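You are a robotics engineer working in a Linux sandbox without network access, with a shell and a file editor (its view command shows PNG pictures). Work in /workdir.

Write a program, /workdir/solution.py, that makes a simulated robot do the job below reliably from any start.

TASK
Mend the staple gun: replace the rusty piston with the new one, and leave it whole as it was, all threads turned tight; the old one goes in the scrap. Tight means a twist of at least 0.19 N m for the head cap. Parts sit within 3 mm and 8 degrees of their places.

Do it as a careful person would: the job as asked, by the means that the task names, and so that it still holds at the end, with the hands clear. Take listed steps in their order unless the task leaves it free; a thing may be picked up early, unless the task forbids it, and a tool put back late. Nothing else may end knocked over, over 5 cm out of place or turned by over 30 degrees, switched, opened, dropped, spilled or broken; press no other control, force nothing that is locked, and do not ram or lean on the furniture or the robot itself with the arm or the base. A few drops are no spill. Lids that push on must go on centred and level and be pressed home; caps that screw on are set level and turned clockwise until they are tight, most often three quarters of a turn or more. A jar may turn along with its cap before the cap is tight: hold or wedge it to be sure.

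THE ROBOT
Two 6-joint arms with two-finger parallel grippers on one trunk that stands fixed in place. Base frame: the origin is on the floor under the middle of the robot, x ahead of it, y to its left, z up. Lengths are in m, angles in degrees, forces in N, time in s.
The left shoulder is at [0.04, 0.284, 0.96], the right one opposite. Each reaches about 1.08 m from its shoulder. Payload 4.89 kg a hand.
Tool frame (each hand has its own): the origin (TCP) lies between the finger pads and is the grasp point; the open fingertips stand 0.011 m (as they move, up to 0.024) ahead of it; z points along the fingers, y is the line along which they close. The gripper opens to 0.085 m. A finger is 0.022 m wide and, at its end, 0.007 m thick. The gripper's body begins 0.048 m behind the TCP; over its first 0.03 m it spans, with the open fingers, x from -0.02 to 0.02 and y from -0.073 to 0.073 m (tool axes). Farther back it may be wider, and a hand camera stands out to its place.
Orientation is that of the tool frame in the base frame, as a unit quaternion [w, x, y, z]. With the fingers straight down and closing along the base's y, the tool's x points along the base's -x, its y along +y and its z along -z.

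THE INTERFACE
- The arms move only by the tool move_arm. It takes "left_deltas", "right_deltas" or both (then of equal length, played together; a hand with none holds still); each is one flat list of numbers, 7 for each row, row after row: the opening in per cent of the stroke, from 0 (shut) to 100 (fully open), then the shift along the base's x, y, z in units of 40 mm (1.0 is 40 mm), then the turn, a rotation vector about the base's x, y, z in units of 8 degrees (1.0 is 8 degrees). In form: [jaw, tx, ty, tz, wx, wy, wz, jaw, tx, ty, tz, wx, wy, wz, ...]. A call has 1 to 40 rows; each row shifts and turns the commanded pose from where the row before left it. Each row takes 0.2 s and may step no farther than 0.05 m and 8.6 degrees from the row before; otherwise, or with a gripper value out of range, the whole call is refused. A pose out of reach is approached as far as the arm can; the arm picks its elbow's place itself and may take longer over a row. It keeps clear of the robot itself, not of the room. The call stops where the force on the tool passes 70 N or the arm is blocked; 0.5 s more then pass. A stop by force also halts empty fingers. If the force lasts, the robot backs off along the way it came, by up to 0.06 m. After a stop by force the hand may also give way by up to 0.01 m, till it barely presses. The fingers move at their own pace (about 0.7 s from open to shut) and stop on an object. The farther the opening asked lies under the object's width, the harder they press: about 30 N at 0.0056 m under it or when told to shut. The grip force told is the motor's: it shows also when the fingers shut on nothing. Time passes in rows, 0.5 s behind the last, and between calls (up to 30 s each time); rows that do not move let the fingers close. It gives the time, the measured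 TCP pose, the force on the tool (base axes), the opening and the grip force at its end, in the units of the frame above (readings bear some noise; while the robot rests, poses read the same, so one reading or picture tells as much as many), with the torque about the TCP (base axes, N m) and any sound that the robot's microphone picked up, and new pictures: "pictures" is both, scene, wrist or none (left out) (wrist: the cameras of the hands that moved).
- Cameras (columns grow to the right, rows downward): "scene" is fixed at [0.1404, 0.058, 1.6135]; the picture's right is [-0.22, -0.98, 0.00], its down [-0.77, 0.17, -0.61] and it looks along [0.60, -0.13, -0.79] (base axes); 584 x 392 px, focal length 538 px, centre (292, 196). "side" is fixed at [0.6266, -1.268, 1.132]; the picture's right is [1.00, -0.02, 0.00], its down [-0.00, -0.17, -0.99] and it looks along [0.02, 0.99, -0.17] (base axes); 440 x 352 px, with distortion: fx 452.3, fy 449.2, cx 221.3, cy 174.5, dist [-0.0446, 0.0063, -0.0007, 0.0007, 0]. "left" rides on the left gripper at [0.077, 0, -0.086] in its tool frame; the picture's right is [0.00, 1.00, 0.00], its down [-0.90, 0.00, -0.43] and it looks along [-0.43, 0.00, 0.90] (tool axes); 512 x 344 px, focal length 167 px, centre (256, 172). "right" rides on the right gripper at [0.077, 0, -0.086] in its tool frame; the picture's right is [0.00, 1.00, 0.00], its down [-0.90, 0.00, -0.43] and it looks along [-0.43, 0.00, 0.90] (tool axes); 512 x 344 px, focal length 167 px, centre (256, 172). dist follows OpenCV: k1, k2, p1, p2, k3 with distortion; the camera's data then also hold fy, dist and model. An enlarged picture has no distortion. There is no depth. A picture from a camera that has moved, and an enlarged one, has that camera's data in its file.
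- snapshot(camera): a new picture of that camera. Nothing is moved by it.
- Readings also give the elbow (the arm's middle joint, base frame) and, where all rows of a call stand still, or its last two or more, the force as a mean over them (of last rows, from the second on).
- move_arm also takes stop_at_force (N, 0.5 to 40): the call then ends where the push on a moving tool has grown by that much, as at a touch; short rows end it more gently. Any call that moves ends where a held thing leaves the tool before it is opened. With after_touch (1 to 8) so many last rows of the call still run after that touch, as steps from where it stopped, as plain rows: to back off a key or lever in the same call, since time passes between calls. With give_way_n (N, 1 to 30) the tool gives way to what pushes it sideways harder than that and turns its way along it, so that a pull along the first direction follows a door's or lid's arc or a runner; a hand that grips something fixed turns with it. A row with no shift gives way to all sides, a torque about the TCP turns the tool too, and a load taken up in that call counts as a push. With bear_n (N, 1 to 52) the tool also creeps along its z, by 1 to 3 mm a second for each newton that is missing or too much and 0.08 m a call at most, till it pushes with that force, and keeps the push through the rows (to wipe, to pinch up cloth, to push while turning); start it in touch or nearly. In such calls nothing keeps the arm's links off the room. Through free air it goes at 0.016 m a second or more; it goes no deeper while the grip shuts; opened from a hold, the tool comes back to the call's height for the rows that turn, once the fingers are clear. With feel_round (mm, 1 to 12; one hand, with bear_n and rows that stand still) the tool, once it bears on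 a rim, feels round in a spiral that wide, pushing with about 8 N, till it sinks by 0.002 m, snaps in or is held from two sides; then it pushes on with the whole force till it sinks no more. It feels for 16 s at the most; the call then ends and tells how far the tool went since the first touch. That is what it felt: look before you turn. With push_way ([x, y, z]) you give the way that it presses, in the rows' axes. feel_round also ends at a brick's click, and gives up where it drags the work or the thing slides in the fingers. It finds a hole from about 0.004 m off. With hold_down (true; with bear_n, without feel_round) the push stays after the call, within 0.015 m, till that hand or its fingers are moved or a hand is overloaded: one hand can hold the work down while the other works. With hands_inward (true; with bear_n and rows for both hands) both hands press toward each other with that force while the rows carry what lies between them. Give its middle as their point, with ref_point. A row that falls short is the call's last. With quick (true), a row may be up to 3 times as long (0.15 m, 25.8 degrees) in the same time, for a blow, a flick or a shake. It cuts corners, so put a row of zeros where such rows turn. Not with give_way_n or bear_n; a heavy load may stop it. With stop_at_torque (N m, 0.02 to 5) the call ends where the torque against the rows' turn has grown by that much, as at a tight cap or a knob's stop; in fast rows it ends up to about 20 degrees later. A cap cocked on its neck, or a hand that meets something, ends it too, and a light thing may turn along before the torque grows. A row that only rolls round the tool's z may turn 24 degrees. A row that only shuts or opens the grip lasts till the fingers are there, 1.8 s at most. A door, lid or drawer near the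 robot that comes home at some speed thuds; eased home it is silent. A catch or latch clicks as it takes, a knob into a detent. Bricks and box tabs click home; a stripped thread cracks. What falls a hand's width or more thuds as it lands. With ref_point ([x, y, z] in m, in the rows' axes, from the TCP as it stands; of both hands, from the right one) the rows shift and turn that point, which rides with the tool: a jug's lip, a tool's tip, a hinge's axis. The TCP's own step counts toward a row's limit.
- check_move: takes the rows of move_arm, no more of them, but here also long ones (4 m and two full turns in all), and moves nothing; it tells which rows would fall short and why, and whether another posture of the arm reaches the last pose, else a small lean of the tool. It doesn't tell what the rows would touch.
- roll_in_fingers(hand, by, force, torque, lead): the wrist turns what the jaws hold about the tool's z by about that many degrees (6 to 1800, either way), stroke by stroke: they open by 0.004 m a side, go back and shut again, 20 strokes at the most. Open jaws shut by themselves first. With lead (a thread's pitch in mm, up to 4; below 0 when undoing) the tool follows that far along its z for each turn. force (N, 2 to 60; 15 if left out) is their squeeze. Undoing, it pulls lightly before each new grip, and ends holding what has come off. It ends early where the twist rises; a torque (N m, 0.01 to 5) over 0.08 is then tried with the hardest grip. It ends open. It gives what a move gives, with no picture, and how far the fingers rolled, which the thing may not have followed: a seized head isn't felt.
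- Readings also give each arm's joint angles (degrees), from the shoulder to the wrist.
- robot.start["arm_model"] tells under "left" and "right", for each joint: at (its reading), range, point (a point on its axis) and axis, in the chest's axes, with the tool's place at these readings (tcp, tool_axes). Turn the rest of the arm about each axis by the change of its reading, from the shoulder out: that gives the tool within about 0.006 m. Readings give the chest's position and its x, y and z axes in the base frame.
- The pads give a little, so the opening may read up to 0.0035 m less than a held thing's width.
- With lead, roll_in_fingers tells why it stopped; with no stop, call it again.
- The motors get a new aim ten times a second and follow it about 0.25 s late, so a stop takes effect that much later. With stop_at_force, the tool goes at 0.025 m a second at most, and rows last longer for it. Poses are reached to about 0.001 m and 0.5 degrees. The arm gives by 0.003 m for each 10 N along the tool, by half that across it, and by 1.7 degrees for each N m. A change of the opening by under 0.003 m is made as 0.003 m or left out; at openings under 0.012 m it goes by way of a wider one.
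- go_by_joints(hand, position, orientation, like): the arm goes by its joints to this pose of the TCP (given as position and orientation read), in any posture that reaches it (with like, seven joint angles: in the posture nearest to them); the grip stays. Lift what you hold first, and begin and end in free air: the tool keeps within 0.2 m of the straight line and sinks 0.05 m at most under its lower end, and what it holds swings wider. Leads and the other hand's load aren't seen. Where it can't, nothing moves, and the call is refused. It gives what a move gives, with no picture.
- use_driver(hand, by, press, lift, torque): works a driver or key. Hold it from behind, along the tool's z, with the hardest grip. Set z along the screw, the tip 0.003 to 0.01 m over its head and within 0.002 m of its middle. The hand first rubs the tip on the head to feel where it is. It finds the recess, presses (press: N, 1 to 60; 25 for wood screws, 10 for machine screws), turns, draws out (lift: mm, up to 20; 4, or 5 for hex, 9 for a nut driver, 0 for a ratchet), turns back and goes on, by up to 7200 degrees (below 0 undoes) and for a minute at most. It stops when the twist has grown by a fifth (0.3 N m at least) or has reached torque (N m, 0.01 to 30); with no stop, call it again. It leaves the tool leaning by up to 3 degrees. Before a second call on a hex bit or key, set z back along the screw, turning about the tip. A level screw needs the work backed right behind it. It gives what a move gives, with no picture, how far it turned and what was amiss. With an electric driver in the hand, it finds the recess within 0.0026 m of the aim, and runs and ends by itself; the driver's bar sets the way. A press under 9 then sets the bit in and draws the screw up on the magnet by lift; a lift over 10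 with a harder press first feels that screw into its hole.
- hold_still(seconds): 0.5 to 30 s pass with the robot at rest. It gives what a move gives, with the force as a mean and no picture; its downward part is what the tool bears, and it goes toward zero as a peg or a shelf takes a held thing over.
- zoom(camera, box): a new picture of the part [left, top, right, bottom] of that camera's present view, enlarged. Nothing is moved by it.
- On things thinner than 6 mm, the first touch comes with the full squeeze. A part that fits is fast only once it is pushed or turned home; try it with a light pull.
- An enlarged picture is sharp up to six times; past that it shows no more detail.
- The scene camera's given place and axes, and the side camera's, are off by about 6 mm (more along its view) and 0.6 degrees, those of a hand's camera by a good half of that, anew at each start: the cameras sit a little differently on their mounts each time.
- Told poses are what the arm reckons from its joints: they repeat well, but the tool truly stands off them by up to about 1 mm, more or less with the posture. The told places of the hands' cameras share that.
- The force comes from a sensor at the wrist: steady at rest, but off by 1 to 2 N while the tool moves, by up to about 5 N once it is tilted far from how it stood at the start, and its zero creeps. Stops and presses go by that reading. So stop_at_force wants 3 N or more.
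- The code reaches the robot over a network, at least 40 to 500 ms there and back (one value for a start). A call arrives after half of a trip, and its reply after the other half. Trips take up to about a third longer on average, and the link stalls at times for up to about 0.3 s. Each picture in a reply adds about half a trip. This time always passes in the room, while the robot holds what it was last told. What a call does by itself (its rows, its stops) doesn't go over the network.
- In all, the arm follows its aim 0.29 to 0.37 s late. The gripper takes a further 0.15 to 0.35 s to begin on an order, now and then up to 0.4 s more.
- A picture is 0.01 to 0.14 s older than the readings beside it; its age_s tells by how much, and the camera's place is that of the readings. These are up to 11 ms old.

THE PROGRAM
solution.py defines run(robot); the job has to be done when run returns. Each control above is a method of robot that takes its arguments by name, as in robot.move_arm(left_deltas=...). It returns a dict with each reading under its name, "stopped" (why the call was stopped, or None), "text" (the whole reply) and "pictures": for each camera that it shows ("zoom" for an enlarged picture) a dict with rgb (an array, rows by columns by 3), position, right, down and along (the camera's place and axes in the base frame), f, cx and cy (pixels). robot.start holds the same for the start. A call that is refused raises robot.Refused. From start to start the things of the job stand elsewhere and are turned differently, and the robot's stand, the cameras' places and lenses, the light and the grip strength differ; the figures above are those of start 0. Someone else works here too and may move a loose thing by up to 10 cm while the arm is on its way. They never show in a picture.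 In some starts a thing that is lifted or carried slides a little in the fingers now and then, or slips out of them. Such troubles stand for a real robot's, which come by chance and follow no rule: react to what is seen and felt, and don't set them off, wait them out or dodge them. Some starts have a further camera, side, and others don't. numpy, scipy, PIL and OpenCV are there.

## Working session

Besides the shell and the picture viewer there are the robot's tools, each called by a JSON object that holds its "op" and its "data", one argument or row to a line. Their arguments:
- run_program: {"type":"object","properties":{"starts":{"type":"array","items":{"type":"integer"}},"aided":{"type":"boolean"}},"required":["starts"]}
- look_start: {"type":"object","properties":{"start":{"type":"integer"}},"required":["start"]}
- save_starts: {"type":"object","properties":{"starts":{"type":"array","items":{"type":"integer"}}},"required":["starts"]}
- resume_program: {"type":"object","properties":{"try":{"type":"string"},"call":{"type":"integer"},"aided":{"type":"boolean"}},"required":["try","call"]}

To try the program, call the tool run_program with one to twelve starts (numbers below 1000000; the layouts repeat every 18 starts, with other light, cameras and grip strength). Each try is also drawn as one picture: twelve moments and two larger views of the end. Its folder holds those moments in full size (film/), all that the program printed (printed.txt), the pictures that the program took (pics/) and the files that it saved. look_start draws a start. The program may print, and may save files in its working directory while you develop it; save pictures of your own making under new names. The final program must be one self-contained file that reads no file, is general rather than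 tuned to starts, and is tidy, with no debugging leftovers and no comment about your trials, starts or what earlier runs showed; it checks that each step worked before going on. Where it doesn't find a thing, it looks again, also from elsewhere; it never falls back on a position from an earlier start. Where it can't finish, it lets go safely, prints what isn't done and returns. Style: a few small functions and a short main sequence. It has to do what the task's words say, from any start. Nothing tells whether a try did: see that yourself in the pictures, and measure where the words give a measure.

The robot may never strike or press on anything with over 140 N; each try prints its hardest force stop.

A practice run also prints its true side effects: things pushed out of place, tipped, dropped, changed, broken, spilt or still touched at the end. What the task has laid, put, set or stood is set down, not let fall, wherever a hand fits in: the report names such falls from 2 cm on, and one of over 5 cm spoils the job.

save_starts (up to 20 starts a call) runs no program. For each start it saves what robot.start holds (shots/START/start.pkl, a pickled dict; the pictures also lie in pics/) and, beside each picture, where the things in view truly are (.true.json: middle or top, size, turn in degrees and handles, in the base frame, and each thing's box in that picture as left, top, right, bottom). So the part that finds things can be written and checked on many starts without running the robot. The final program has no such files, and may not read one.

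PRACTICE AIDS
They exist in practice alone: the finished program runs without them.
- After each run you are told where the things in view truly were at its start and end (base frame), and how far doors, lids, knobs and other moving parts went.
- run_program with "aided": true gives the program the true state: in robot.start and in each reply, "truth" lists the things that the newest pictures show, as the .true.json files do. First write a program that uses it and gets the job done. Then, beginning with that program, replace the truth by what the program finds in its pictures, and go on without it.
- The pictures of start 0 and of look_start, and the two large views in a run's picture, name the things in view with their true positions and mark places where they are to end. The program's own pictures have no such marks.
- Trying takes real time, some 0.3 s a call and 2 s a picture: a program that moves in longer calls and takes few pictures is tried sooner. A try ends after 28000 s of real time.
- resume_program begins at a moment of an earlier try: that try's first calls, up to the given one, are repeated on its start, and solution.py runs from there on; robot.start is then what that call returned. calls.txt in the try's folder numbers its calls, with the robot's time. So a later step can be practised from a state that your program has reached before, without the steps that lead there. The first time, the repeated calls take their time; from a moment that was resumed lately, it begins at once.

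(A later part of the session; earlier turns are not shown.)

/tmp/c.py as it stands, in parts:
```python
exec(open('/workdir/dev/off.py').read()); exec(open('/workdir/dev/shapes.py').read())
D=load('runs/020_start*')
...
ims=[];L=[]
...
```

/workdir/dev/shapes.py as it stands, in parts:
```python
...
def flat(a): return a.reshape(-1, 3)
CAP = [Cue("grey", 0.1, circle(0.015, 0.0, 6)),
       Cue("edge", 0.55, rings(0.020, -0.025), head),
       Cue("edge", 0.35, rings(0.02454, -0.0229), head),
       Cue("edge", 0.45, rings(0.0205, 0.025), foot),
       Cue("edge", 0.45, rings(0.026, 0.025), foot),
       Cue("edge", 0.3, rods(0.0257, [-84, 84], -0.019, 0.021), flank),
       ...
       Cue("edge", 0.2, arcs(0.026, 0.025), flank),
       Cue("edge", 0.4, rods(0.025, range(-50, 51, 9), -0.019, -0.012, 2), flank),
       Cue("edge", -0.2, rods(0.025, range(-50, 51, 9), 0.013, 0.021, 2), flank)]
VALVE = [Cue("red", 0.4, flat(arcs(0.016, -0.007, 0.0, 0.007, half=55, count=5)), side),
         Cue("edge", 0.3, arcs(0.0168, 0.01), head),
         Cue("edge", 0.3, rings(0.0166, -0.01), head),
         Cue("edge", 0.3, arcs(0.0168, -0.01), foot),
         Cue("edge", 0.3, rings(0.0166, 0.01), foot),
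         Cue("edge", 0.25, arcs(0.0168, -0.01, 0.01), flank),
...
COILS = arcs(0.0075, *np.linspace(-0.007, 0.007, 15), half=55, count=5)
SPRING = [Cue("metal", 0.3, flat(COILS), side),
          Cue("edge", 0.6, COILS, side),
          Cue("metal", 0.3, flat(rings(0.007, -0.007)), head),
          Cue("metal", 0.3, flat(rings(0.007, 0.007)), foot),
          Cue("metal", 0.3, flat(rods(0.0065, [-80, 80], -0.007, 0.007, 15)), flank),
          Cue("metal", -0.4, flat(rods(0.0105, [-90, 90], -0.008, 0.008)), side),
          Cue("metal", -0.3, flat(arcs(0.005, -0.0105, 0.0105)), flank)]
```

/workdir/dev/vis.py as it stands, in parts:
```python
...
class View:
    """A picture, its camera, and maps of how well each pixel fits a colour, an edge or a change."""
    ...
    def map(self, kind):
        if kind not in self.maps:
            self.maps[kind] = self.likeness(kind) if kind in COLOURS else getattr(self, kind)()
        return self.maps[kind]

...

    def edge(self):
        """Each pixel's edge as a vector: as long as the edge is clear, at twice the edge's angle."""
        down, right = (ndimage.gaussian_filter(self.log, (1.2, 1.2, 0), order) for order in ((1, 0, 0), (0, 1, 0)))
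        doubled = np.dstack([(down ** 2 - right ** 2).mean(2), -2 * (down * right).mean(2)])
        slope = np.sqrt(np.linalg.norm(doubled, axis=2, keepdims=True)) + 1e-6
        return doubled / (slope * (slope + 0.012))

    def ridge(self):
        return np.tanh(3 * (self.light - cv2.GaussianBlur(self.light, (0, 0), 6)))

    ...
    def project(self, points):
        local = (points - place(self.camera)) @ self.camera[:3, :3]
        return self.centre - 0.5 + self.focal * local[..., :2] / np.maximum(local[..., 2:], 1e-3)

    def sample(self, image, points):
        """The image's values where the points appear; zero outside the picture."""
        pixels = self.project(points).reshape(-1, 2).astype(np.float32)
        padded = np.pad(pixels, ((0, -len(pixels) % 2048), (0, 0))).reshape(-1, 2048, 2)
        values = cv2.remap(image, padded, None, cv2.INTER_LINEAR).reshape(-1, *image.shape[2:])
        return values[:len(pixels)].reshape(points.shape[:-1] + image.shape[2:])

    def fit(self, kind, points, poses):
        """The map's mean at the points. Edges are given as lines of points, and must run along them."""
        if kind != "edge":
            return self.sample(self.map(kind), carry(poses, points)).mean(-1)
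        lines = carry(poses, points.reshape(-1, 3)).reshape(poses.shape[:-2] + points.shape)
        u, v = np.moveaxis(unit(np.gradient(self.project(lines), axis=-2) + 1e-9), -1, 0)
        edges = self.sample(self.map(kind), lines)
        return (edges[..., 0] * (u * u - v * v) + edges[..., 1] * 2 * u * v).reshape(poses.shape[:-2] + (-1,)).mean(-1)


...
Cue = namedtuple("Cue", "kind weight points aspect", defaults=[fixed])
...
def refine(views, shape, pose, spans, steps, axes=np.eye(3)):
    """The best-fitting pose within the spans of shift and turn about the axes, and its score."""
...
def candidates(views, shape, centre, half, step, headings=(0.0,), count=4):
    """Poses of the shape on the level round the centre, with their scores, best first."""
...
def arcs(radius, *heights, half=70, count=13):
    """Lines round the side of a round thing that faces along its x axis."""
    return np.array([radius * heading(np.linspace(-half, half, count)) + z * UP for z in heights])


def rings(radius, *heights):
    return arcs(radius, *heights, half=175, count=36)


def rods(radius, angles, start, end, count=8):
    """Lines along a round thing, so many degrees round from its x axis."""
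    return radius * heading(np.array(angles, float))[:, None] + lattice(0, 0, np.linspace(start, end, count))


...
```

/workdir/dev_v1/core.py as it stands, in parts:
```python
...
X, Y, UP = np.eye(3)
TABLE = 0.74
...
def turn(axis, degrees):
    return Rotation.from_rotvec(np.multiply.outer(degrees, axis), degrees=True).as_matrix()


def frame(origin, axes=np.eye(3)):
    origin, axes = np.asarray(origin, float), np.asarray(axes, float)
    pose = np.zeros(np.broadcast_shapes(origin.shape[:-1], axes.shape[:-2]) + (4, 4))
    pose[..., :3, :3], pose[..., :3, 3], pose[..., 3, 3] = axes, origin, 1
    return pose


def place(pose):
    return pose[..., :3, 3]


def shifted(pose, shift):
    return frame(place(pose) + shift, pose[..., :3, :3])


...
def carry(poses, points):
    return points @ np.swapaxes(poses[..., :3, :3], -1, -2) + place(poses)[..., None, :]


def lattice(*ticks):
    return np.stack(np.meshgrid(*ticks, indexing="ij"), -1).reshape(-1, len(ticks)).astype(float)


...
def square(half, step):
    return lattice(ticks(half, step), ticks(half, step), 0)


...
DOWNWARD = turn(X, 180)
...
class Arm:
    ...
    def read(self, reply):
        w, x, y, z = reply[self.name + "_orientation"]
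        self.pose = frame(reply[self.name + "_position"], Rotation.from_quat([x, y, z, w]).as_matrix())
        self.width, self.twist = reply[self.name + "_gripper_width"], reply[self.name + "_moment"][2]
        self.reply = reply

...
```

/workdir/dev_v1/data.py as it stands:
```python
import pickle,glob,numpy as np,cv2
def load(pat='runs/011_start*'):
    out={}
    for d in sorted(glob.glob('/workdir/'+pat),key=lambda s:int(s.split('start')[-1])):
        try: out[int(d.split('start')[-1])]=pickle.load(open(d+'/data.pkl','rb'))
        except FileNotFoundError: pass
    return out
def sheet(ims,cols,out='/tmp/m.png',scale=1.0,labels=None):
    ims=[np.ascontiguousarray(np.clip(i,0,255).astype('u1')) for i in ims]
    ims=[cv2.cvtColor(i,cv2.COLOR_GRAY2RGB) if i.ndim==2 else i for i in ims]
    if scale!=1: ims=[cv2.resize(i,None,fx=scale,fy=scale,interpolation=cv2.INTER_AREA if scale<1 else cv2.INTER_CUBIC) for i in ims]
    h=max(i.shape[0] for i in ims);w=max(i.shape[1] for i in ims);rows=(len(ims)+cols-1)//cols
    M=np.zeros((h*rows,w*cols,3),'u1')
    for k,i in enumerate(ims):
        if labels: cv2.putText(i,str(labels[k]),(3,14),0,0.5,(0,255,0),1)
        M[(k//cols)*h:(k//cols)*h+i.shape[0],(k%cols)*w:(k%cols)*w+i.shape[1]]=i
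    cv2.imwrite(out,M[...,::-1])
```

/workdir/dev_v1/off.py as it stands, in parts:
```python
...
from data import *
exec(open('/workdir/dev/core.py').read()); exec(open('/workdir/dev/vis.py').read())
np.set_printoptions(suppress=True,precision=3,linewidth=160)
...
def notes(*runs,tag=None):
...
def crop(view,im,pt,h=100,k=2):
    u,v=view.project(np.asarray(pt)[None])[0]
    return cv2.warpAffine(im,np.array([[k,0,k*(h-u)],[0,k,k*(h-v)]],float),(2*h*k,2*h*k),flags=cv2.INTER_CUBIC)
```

View /tmp/m.png

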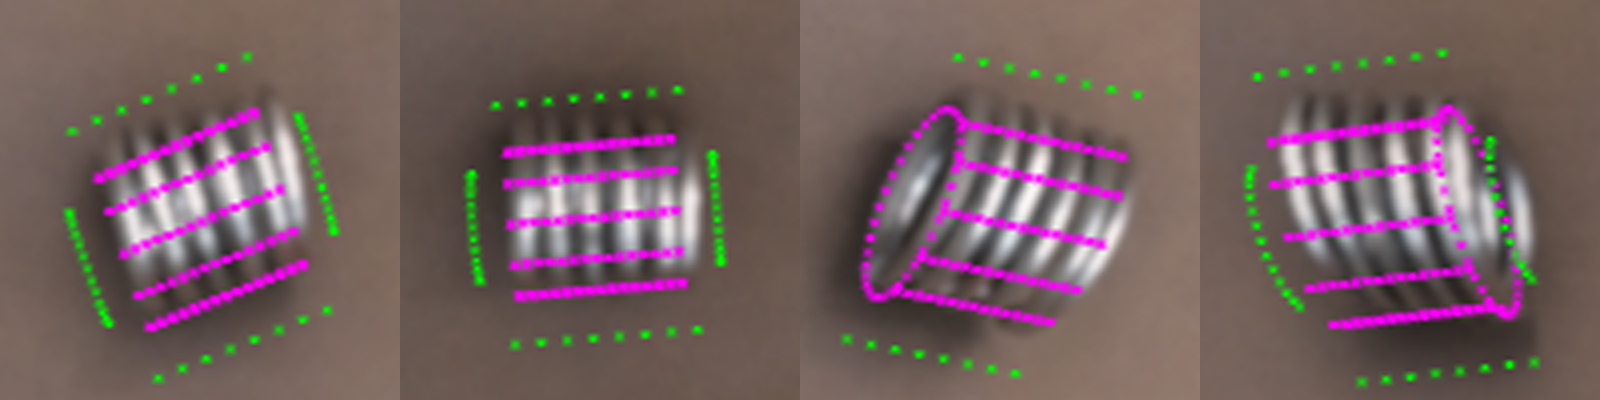

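```bash
cd /workdir && python3 - <<'E'
s=open('dev/vis.py').read()
s=s.replace('''    def edge(self):''','''    def edge(self, spread=0.3):''')
s=s.replace('''        doubled = np.dstack([(down ** 2 - right ** 2).mean(2), -2 * (down * right).mean(2)])
''','''        doubled = np.dstack([(down ** 2 - right ** 2).mean(2), -2 * (down * right).mean(2)])
        doubled = cv2.GaussianBlur(doubled, (0, 0), spread)
''')
s=s.replace('''    def ridge(self):''','''    def grain(self):
        return self.edge(spread=2.5)

    def ridge(self):''')
s=s.replace('if kind != "edge":','if kind not in ("edge", "grain"):')
open('dev/vis.py','w').write(s)
s=open('dev/shapes.py').read()
s=s.replace('Cue("edge", 0.6, COILS','Cue("grain", 0.5, COILS').replace('Cue("edge", 0.4, rods(0.025,','Cue("grain", 0.4, rods(0.025,').replace('Cue("edge", -0.2, rods(0.025,','Cue("grain", -0.2, rods(0.025,')
s=s.replace('''          Cue("metal", 0.3, flat(rods(0.0065, [-80, 80], -0.007, 0.007, 15)), flank),
''','''          Cue("grain", 0.3, np.r_[arcs(0.0075, -0.006, -0.003, 0, 0.003, 0.006, half=80, count=9)[:, :2], arcs(0.0075, -0.006, -0.003, 0, 0.003, 0.006, half=80, count=9)[:, -2:]], flank),
''')
open('dev/shapes.py','w').write(s)
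E
python3 /tmp/c.py spring cap
cat > /tmp/a.py <<'E'
exec(open('/workdir/dev/off.py').read())
D=load('runs/020_start*');ims=[]
for s in (18,35):
  d=D[s];B=[View(p,d['mount'],d['tint']) for p in d['before']];A=[View(p,d['mount'],d['tint']) for p in d['after']]
  for a,b in zip(A,B): a.earlier=b
  g=place(d['things']['gun']);pts=(g+square(0.45,0.002)+0.008*UP).reshape(451,451,3)
  for V in (A[0::2],A[1::2]):
    m=np.array([v.sample(v.map('change'),pts) for v in V]);ims.append(m.mean(0)[::-1,::-1]*255)
  ims.append(np.exp(A[2].sample(A[2].log,pts))[::-1,::-1])
sheet(ims,3)
E
python3 /tmp/a.py
```

```text
spring 18 tilt 90 k 1 [0.502 0.705 0.502] err [-0.462 -0.584 -1.832] 3 1.2s
      false: d cap 0.40(173) valve 0.40(87) iston 0.41(69) gun 0.31(368)
spring 21 tilt 180 k 2 [0.938 0.424 0.938] err [ 0.003 -0.127  2.175] 3 1.1s
      false: d cap 0.37(204) valve 0.41(42) iston 0.46(219) gun 0.64(380)
spring 25 tilt 0 k 2 [0.687 0.394 0.687] err [ -0.696   0.009 -15.713] 2 1.1s
      false: d cap 0.40(127) valve 0.58(16) iston 0.40(327) gun 0.64(309)
spring 26 tilt 180 k 2 [0.973 0.209 0.973] err [-1.543 -0.721  1.263] 2 0.9s
      false: d cap 0.29(213) valve 0.34(70) iston 0.41(67) gun 0.47(359)
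spring 33 tilt 180 k 2 [0.911 0.406 0.911] err [-0.627 -0.055  0.857] 3 1.0s
      false: d cap 0.31(284) valve 0.35(27) iston 0.44(701) gun 0.46(397)
spring 35 tilt 135 k 0 [0.574 0.236 0.574] err [ 0.626 -1.174 -1.859] 3 1.1s
      false: d cap 0.22(160) valve 0.36(10) iston 0.36(390)
cap 18 tilt 90 k 1 [0.275 0.757 0.257] err [-0.74  -0.765 -0.382] 3 1.0s
      false: valve 0.14(198) pring 0.13(166) iston 0.09(141) gun 0.13(209)
cap 21 tilt 90 k 1 [0.27  0.792 0.254] err [ 0.554 -0.675  0.47 ] 3 1.1s
      false: valve 0.20(173) pring 0.12(164) iston 0.16(107) gun 0.20(236)
cap 25 tilt 90 k 1 [0.317 0.705 0.25 ] err [-0.373 -0.396 -0.161] 3 1.1s
      false: valve 0.15(140) pring 0.19(137) iston 0.15(315) gun 0.17(239)
cap 26 tilt 90 k 1 [0.282 0.719 0.238] err [-0.171 -0.817 -0.09 ] 3 1.0s
      false: valve 0.15(202) pring 0.13(167) iston 0.15(115) gun 0.15(186)
cap 33 tilt 180 k 2 [0.606 0.327 0.916] err [ 0.227  0.707 -0.077] 3 1.1s
      false: valve 0.14(250) pring 0.16(257) iston 0.28(518) gun 0.18(220)
cap 35 tilt 0 k 0 [0.8   0.269 0.536] err [ 0.457  0.381 -1.058] 3 1.2s
      false: valve 0.27(144) pring 0.26(144) iston 0.17(251)
```

View /tmp/m.png

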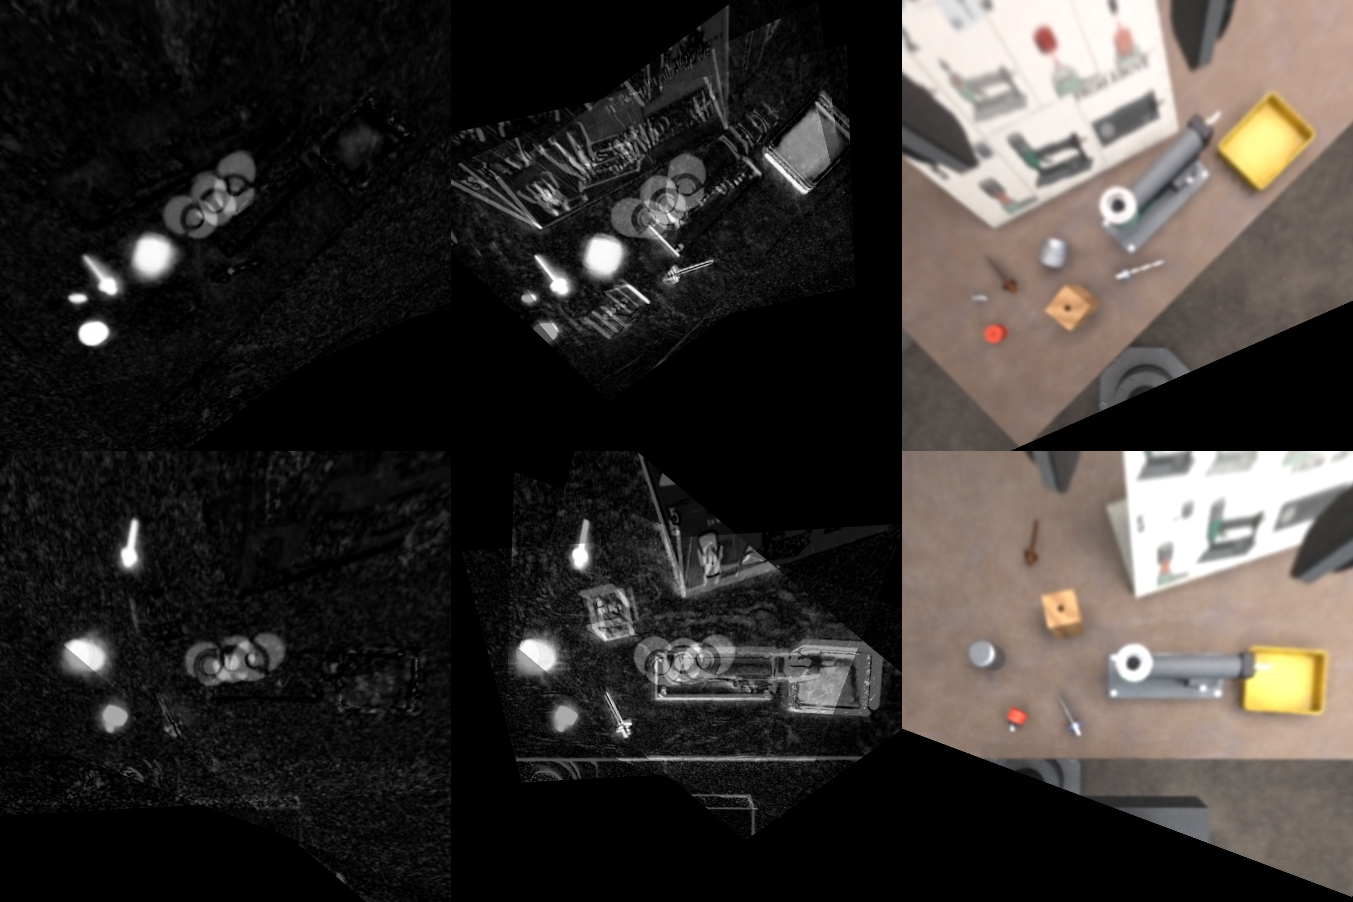

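```bash
cd /workdir && cat >> dev/shapes.py <<'E'
DISC = [Cue("blue", 0.3, flat(arcs(0.0137, 0.0)), side), Cue("edge", 0.15, arcs(0.0131, -0.004, 0.004), side),
        Cue("edge", 0.15, rings(0.0056, -0.02), head)]
E
cat > /tmp/d.py <<'E'
exec(open('/workdir/dev/off.py').read()); exec(open('/workdir/dev/shapes.py').read())
def go(tag,shape,off,tn,dz,spans,verbose=True):
  out=[]
  for n in notes('019*',tag=[tag]):
    v=n['view'];T=n['tool'];p=n['pose']@frame(off*UP);tr=n['truth'][tn]
    q,s=refine([v],shape,p,spans,[.001,.0005,.001,1,3,1],T[:3,:3])
    c=carry(q,np.array([[0,0,dz]]))[0];c0=carry(p,np.array([[0,0,dz]]))[0]
    out.append(np.r_[s,(c-tr['centre'])@T[:3,:3]*1000,(c0-tr['centre'])@T[:3,:3]*1000,np.degrees(np.arccos(-q[2,2])),tr['tilt']])
  out=np.array(out);print(tag,spans,len(out),'min score %.2f'%out[:,0].min());print('  mean',out.mean(0));print('  std ',out.std(0))
  return out
if __name__=='__main__':
  go('pre valve',VALVE,.01,'head valve',-.0035,[.004,.004,0,0,0,0])
  go('held valve',VALVE,.01,'head valve',-.0035,[.004,.001,0,0,0,0])
  go('held valve',VALVE,.01,'head valve',-.0035,[.004,.001,.006,0,0,0])
  go('held valve',VALVE,.01,'head valve',-.0035,[.004,.001,.006,0,9,0])
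  go('pre cap',CAP,.025,'head cap',0,[.004,.004,0,0,0,0])
  go('held cap',CAP,.025,'head cap',0,[.004,.001,0,0,0,0])
  go('held cap',CAP,.025,'head cap',0,[.004,.001,.006,0,0,0])
  go('held cap',CAP,.025,'head cap',0,[.004,.001,.006,0,9,0])
E
python3 /tmp/d.py
```

```text
pre valve [0.004, 0.004, 0, 0, 0, 0] 17 min score 0.81
  mean [ 0.86   0.737 -0.264 -0.877  0.723 -0.222 -0.877    nan  0.   ]
  std  [0.016 0.344 0.561 0.435 0.356 0.597 0.435   nan 0.   ]
held valve [0.004, 0.001, 0, 0, 0, 0] 8 min score 0.72
  mean [ 0.793 -0.224 -0.564 -0.576  0.359 -0.613 -0.576  0.218  0.125]
  std  [0.034 0.546 0.394 0.982 0.715 0.37  0.982 0.122 0.331]
held valve [0.004, 0.001, 0.006, 0, 0, 0] 8 min score 0.78
  mean [ 0.838 -1.767 -0.581  2.102  0.359 -0.613 -0.576  0.218  0.125]
  std  [0.027 0.401 0.436 1.232 0.715 0.37  0.982 0.122 0.331]
held valve [0.004, 0.001, 0.006, 0, 9, 0] 8 min score 0.81
  mean [ 0.851 -1.769 -0.575  2.19   0.359 -0.613 -0.576  1.566  0.125]
  std  [0.022 0.384 0.408 0.756 0.715 0.37  0.982 0.518 0.331]
pre cap [0.004, 0.004, 0, 0, 0, 0] 8 min score 0.75
  mean [ 0.779  0.493  0.035 -0.5    0.545  0.022 -0.5    0.194  0.   ]
  std  [0.026 0.559 0.397 0.368 0.599 0.406 0.368 0.059 0.   ]
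held cap [0.004, 0.001, 0, 0, 0, 0] 8 min score 0.64
  mean [ 0.729  0.575  0.336 -0.75  -0.115  0.294 -0.75   0.228  0.   ]
  std  [0.061 0.813 0.779 0.693 0.521 0.613 0.693 0.174 0.   ]
held cap [0.004, 0.001, 0.006, 0, 0, 0] 8 min score 0.70
  mean [ 0.778 -0.211  0.342  0.165 -0.115  0.294 -0.75   0.228  0.   ]
  std  [0.037 0.396 0.71  0.479 0.521 0.613 0.693 0.174 0.   ]
held cap [0.004, 0.001, 0.006, 0, 9, 0] 8 min score 0.70
  mean [ 0.78  -0.4    0.359  0.257 -0.115  0.294 -0.75   0.401  0.   ]
  std  [0.037 0.32  0.703 0.503 0.521 0.613 0.693 0.321 0.   ]/tmp/d.py:8: RuntimeWarning: invalid value encountered in arccos
  out.append(np.r_[s,(c-tr['centre'])@T[:3,:3]*1000,(c0-tr['centre'])@T[:3,:3]*1000,np.degrees(np.arccos(-q[2,2])),tr['tilt']])
```

```bash
cd /workdir && cat > /tmp/e.py <<'E'
exec(open('/tmp/d.py').read().split("if __name__")[0])
N=notes('019*',tag=['pre valve','held valve'])
def prof(mk,rs):
  for r in rs:
    o=[]
    for n in N:
      v=n['view'];T=n['tool'];tr=n['truth']['head valve'];p=frame(np.array(tr['centre'])-.0035*UP,DOWNWARD)
      q,s=refine([v],[Cue('edge',1,mk(r),side)],p,[.001,.001,0.002,0,0,0],[.0005]*6,T[:3,:3]);o.append(np.r_[s,(place(q)-place(p))@T[:3,:3]*1000])
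    print('%.4f'%r,np.mean(o,0),np.std(o,0))
prof(lambda r:rings(r,-.01),[.0155,.016,.0165,.017])
prof(lambda r:arcs(r,.01,half=65),[.016,.0165,.017,.0175])
n=[n for n in N if n['tag']=='held valve'][0]
sheet([crop(x['view'],x['picture']['rgb'],place(x['pose']),110,3) for x in (n,N[0])],2)
E
python3 /tmp/e.py
```

```text
0.0155 [ 0.598  1.36  -0.463 -2.239] [0.097 0.66  0.522 0.967]
0.0160 [ 0.683  0.629 -0.341 -1.452] [0.054 0.652 0.451 1.13 ]
0.0165 [ 0.718  0.137 -0.341 -0.348] [0.069 1.398 0.518 1.552]
0.0170 [ 0.708  0.061 -0.218  0.463] [0.118 0.653 0.441 1.044]
0.0160 [ 0.86   1.01  -0.268 -0.298] [0.044 0.493 0.556 1.303]
0.0165 [ 0.871  0.812 -0.242 -1.207] [0.047 0.506 0.516 1.226]
0.0170 [ 0.872 -0.362 -0.235  0.09 ] [0.046 0.62  0.525 1.282]
0.0175 [ 0.862 -1.243 -0.254  0.746] [0.043 0.388 0.542 1.031]
```

View /tmp/m.png

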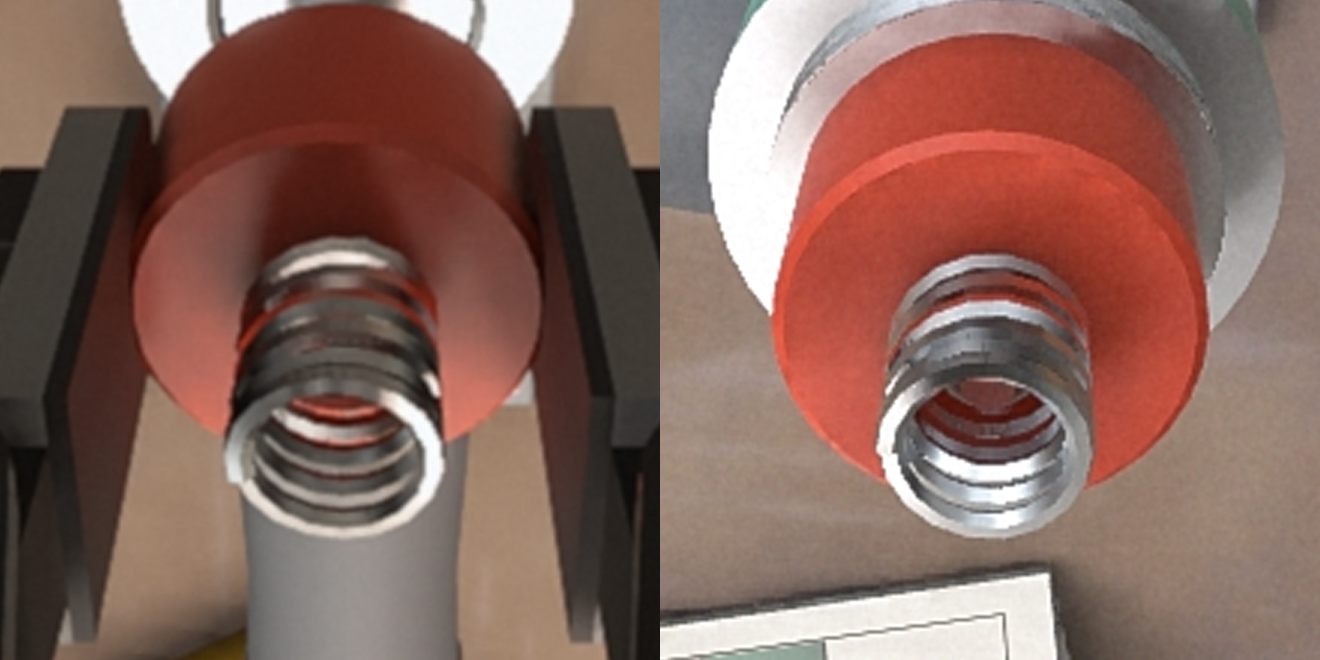

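```bash
cd /workdir && python3 - <<'E'
s=open('dev/shapes.py').read()
a=s.index('VALVE =');b=s.index('COILS =')
s=s[:a]+'''VALVE = [Cue("red", 0.3, flat(arcs(0.016, -0.007, 0.0, 0.006, half=55, count=5)), side),
         Cue("edge", 0.3, arcs(0.0169, 0.01), head),
         Cue("edge", 0.3, arcs(0.017, -0.009, half=145, count=31), head),
         Cue("edge", 0.1, arcs(0.016, -0.01), head),
         Cue("edge", 0.3, arcs(0.017, -0.009), foot),
         Cue("edge", 0.4, rings(0.0169, 0.01), foot),
         Cue("edge", 0.3, arcs(0.0168, -0.0095, 0.01), flank),
         Cue("edge", 0.25, rods(0.017, [-86, 86], -0.007, 0.007), flank),
         Cue("red", 0.15, lattice(0.002, [-0.0015, 0.0015], [-0.013, -0.015]), flank)]
'''+s[b:]
s=s.replace('rings(0.007, -0.007)','rings(0.0072, -0.008)').replace('rings(0.007, 0.007)','rings(0.0072, 0.008)')
open('dev/shapes.py','w').write(s)
E
python3 /tmp/d.py 2>/dev/null | head -12; python3 /tmp/c.py valve spring | grep -v false
```

```text
pre valve [0.004, 0.004, 0, 0, 0, 0] 17 min score 0.83
  mean [ 0.867  0.309 -0.141 -0.877  0.723 -0.222 -0.877    nan  0.   ]
  std  [0.015 0.365 0.5   0.435 0.356 0.597 0.435   nan 0.   ]
held valve [0.004, 0.001, 0, 0, 0, 0] 8 min score 0.70
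  mean [ 0.756  0.039 -0.502 -0.576  0.359 -0.613 -0.576  0.218  0.125]
  std  [0.037 0.56  0.38  0.982 0.715 0.37  0.982 0.122 0.331]
held valve [0.004, 0.001, 0.006, 0, 0, 0] 8 min score 0.78
  mean [ 0.797 -1.105 -0.46   1.306  0.359 -0.613 -0.576  0.218  0.125]
  std  [0.013 0.385 0.404 0.629 0.715 0.37  0.982 0.122 0.331]
held valve [0.004, 0.001, 0.006, 0, 9, 0] 8 min score 0.78
  mean [ 0.805 -1.074 -0.495  1.074  0.359 -0.613 -0.576  0.902  0.125]
  std  [0.011 0.425 0.388 0.828 0.715 0.37  0.982 0.494 0.331]
valve 18 tilt 0 k 2 [0.897 0.514 0.911] err [ 0.143 -0.509 -8.173] 3 0.7s
valve 21 tilt 0 k 2 [0.883 0.556 0.904] err [-0.022 -0.836 -7.168] 3 0.7s
valve 25 tilt 0 k 2 [0.888 0.485 0.899] err [-0.978 -0.653 -6.63 ] 3 0.7s
valve 26 tilt 0 k 2 [0.873 0.418 0.88 ] err [-0.788 -0.511 -9.017] 3 0.8s
valve 33 tilt 0 k 2 [0.901 0.583 0.903] err [-0.253 -0.409 -7.17 ] 3 0.8s
valve 35 tilt 90 k 1 [0.393 0.872 0.4  ] err [ 0.126  0.285 -1.01 ] 3 0.7s
spring 18 tilt 90 k 1 [0.495 0.669 0.495] err [-0.397  0.928 -2.432] 3 1.0s
spring 21 tilt 180 k 0 [0.925 0.428 0.925] err [-0.015 -0.125  0.818] 3 1.1s
spring 25 tilt 0 k 2 [0.698 0.394 0.698] err [ -0.528  -0.124 -15.713] 2 1.0s
spring 26 tilt 180 k 0 [0.961 0.207 0.961] err [-1.466 -0.919 -0.712] 2 1.0s
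spring 33 tilt 180 k 2 [0.898 0.404 0.898] err [-0.568 -0.021 -0.625] 3 1.1s
spring 35 tilt 135 k 0 [0.556 0.236 0.556] err [ 0.904 -1.46  -0.966] 3 1.1s
```

```bash
cd /workdir && python3 - <<'E'
s=open('dev/shapes.py').read()
s=s[:s.index('DISC =')]+'''BLADE_LINES = lattice([-0.003, -0.001, 0.001, 0.003], 0, 0)[:, None, [1, 0, 2]] + lattice(0.001, 0, np.linspace(0.014, 0.074, 10))
NEW_PISTON = [Cue("blue", 0.45, flat(arcs(0.0135, -0.0006, 0.0006)), side),
              Cue("ridge", 0.15, lattice(0.003, 0, np.linspace(0.012, 0.074, 16))),
              Cue("edge", 0.3, rods(0.00115, [-90, 90], 0.012, 0.074, 12) + 0.003 * X),
              Cue("metal", 0.1, flat(arcs(0.007, -0.01, -0.016, count=3)), side)]
RUSTY_PISTON = [Cue("rust", 0.3, flat(arcs(0.0125, -0.003, 0.003, count=7)), side),
                Cue("rust", 0.2, flat(arcs(0.006, -0.008, -0.013, -0.018, count=5)), side),
                Cue("rust", 0.3, lattice(0, 0, np.linspace(0.012, 0.074, 16))),
                Cue("edge", 0.2, arcs(0.0137, -0.0012, 0.0012), side),
                Cue("rust", -0.3, flat(rods(0.007, [-90, 90], 0.02, 0.074)), side)]
'''
open('dev/shapes.py','w').write(s)
E
cat > /tmp/f.py <<'E'
exec(open('/workdir/dev/off.py').read()); exec(open('/workdir/dev/shapes.py').read())
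LY=frame(0.0139*UP,turn(Y,97)@turn(UP,180))
def err(p,t):
    c=carry(p,np.array([[0,0,0.0285]]))[0];h=np.degrees(np.arctan2(p[1,2],p[0,2]))
    return (c-t['centre'])*1000,round((h-t['yaw']+45)%90-45,1)
for n in notes('019*',tag=['new piston','pre new piston']):
    v=n['view'];t=n['truth']['new piston']
    if n['pose'][2,2]<-.9: continue
    if n['tag']=='new piston': p,s=candidates([v],NEW_PISTON,shifted(n['pose'],[.01,.01,0]),0.05,0.002,np.arange(0,360,4),1)[0]
    else: p,s=refine([v],NEW_PISTON,n['pose'],[.008,.008,0,0,0,6],[.001]*5+[1.5])
    print(n['run'],n['tag'][:3],'%.2f'%s,*err(p,t),'old',*err(n['pose'],t))
D=load('runs/020_start*')
for s,d in D.items():
    row=[]
    for key,(t,pics) in d['close'].items():
        c=np.array(t['centre'],float);V=[View(p,d['mount'],d['tint']) for p in pics]
        V=[v for v in V if abs(v.project(c[None])[0]-[256,172]).max()<70][:2]
        if not V or key=='gun': continue
        p,sc=candidates(V[:1],RUSTY_PISTON,shifted(LY,np.r_[c[:2],TABLE]),0.05,0.002,np.arange(0,360,4),1)[0]
        p,sc=refine(V,RUSTY_PISTON,p,[.002,.002,0,0,0,3],[.001]*6)
        row.append((key[:7],round(sc,2),*(err(p,t) if key[0]=='r' else ())))
    print(s,*row)
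E
python3 /tmp/f.py 2>&1 | sed 's/np.float64//g;s/array//g'
```

```text
019:2 new 0.92 [1.326 0.648 0.527] -0.0 old [1.312 0.681 0.527] -0.1
019:2 pre 0.82 [1.478 0.897 0.527] 0.5 old [1.292 1.152 0.527] -0.1
019:3 new 0.94 [ 1.189 -0.117  0.927] -0.4 old [ 1.189 -0.117  0.927] -0.4
019:3 pre 0.82 [ 0.6   -0.393  0.927] -0.5 old [ 0.484 -0.202  0.927] -0.9
019:3 new 0.93 [1.147 0.761 1.591] -1.0 old [0.929 0.933 1.591] -0.6
019:3 pre 0.88 [0.425 1.534 1.591] -1.0 old [0.245 1.333 1.591] -1.3
019:4 new 0.90 [-1.263  0.049 -2.173] 0.3 old [-1.18   0.27  -2.173] -0.9
019:4 pre 0.88 [-1.974  0.472 -2.173] -0.8 old [-1.928  0.747 -2.173] -0.2
019:5 new 0.91 [-1.313 -1.089  0.327] -1.3 old [-1.277 -1.054  0.327] -1.4
019:5 pre 0.85 [-0.558 -1.588  0.327] -0.6 old [-0.543 -1.558  0.327] -0.8
019:6 new 0.92 [ 0.233 -0.084  0.527] -0.2 old [0.055 0.106 0.527] 0.3
019:6 pre 0.79 [0.203 0.079 0.527] -0.5 old [0.023 0.275 0.527] -1.0
019:6 new 0.94 [-1.105  0.713  0.207] -0.2 old [-1.221  0.902  0.207] 0.0
019:6 pre 0.89 [-0.536  1.393  0.207] -0.5 old [-0.507  1.393  0.207] -0.4
019:7 new 0.93 [ 0.119 -0.97   0.927] 0.8 old [ 0.172 -0.998  0.927] 0.8
019:7 pre 0.87 [ 0.406 -0.592  0.927] 0.3 old [-0.21  -1.066  0.927] 1.4
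019:7 new 0.94 [ 1.412 -0.161  4.405] -0.2 old [ 1.43  -0.14   4.405] -0.2
019:7 pre 0.91 [ 2.074 -0.196  4.405] -0.5 old [ 2.224 -0.036  4.405] -0.7
019:8 new 0.96 [-1.406  1.262  0.727] -0.6 old [-1.605  1.309  0.727] -0.2
019:8 pre 0.87 [-0.258  1.956  0.727] -0.2 old [-0.414  2.187  0.727] -1.1
019:8 new 0.93 [-0.883  1.259  2.446] -1.0 old [-0.858  1.197  2.446] -0.9
019:8 pre 0.90 [-1.257  0.842  2.446] -0.6 old [-1.324  0.952  2.446] -0.5
019:9 new 0.93 [0.707 0.085 0.727] 0.1 old [0.701 0.059 0.727] 0.0
019:9 pre 0.89 [0.134 0.233 0.727] -0.3 old [0.148 0.12  0.727] -0.7
019:10 new 0.94 [-2.041 -0.079  0.927] 0.8 old [-2.046  0.093  0.927] -0.1
019:10 pre 0.89 [-1.884 -0.517  0.927] 0.4 old [-1.507 -0.193  0.927] 0.3
019:13 new 0.89 [ 1.119  0.964 -1.873] 0.4 old [ 1.146  1.23  -1.873] 0.8
019:13 pre 0.83 [ 2.488  0.662 -1.873] 0.0 old [ 2.488  0.535 -1.873] -0.1
019:15 new 0.94 [ 0.026 -1.585  0.727] -1.2 old [ 0.056 -1.528  0.727] -0.7
019:15 pre 0.78 [ 0.096 -0.466  0.727] -1.4 old [ 0.083 -0.368  0.727] -1.7
019:15 new 0.92 [-2.638  1.351  0.66 ] -0.6 old [-2.501  1.915  0.66 ] -2.1
019:15 pre 0.88 [-1.443  1.201  0.66 ] -1.1 old [-1.592  1.163  0.66 ] -1.4
019:17 new 0.92 [-3.895 -1.016  0.527] -0.2 old [-3.886 -0.98   0.527] -0.3
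019:17 pre 0.82 [-2.911 -1.06   0.527] -0.7 old [-3.066 -0.942  0.527] 0.1
019:17 new 0.94 [ 1.32  -0.043  1.506] -1.0 old [1.329 0.02  1.506] -1.1
019:17 pre 0.89 [ 0.98  -0.273  1.506] -0.7 old [ 0.879 -0.101  1.506] -1.1
18 ('head ca', (0.12)) ('head va', (0.09)) ('valve s', (0.28)) ('rusty p', (0.92), ([-0.714, -0.952,  0.427]), (3.6))
21 ('head ca', (0.86)) ('head va', (0.11)) ('valve s', (0.12)) ('rusty p', (0.93), ([-1.734, -0.139,  0.427]), (-1.4))
25 ('head ca', (0.13)) ('head va', (0.07)) ('valve s', (0.11)) ('rusty p', (0.81), ([-1.394,  0.422,  0.427]), (-1.5))
26 ('head ca', (0.12)) ('head va', (0.11)) ('valve s', (0.2)) ('rusty p', (0.91), ([-1.608, -1.751,  0.427]), (-0.9))
33 ('head ca', (0.1)) ('head va', (0.09)) ('valve s', (0.12)) ('rusty p', (0.92), ([-1.36 ,  0.781,  0.427]), (-1.6))
35 ('head ca', (0.07)) ('head va', (0.09)) ('valve s', (0.12)) ('rusty p', (0.89), ([-0.089,  1.781,  0.427]), (-9.8))
```

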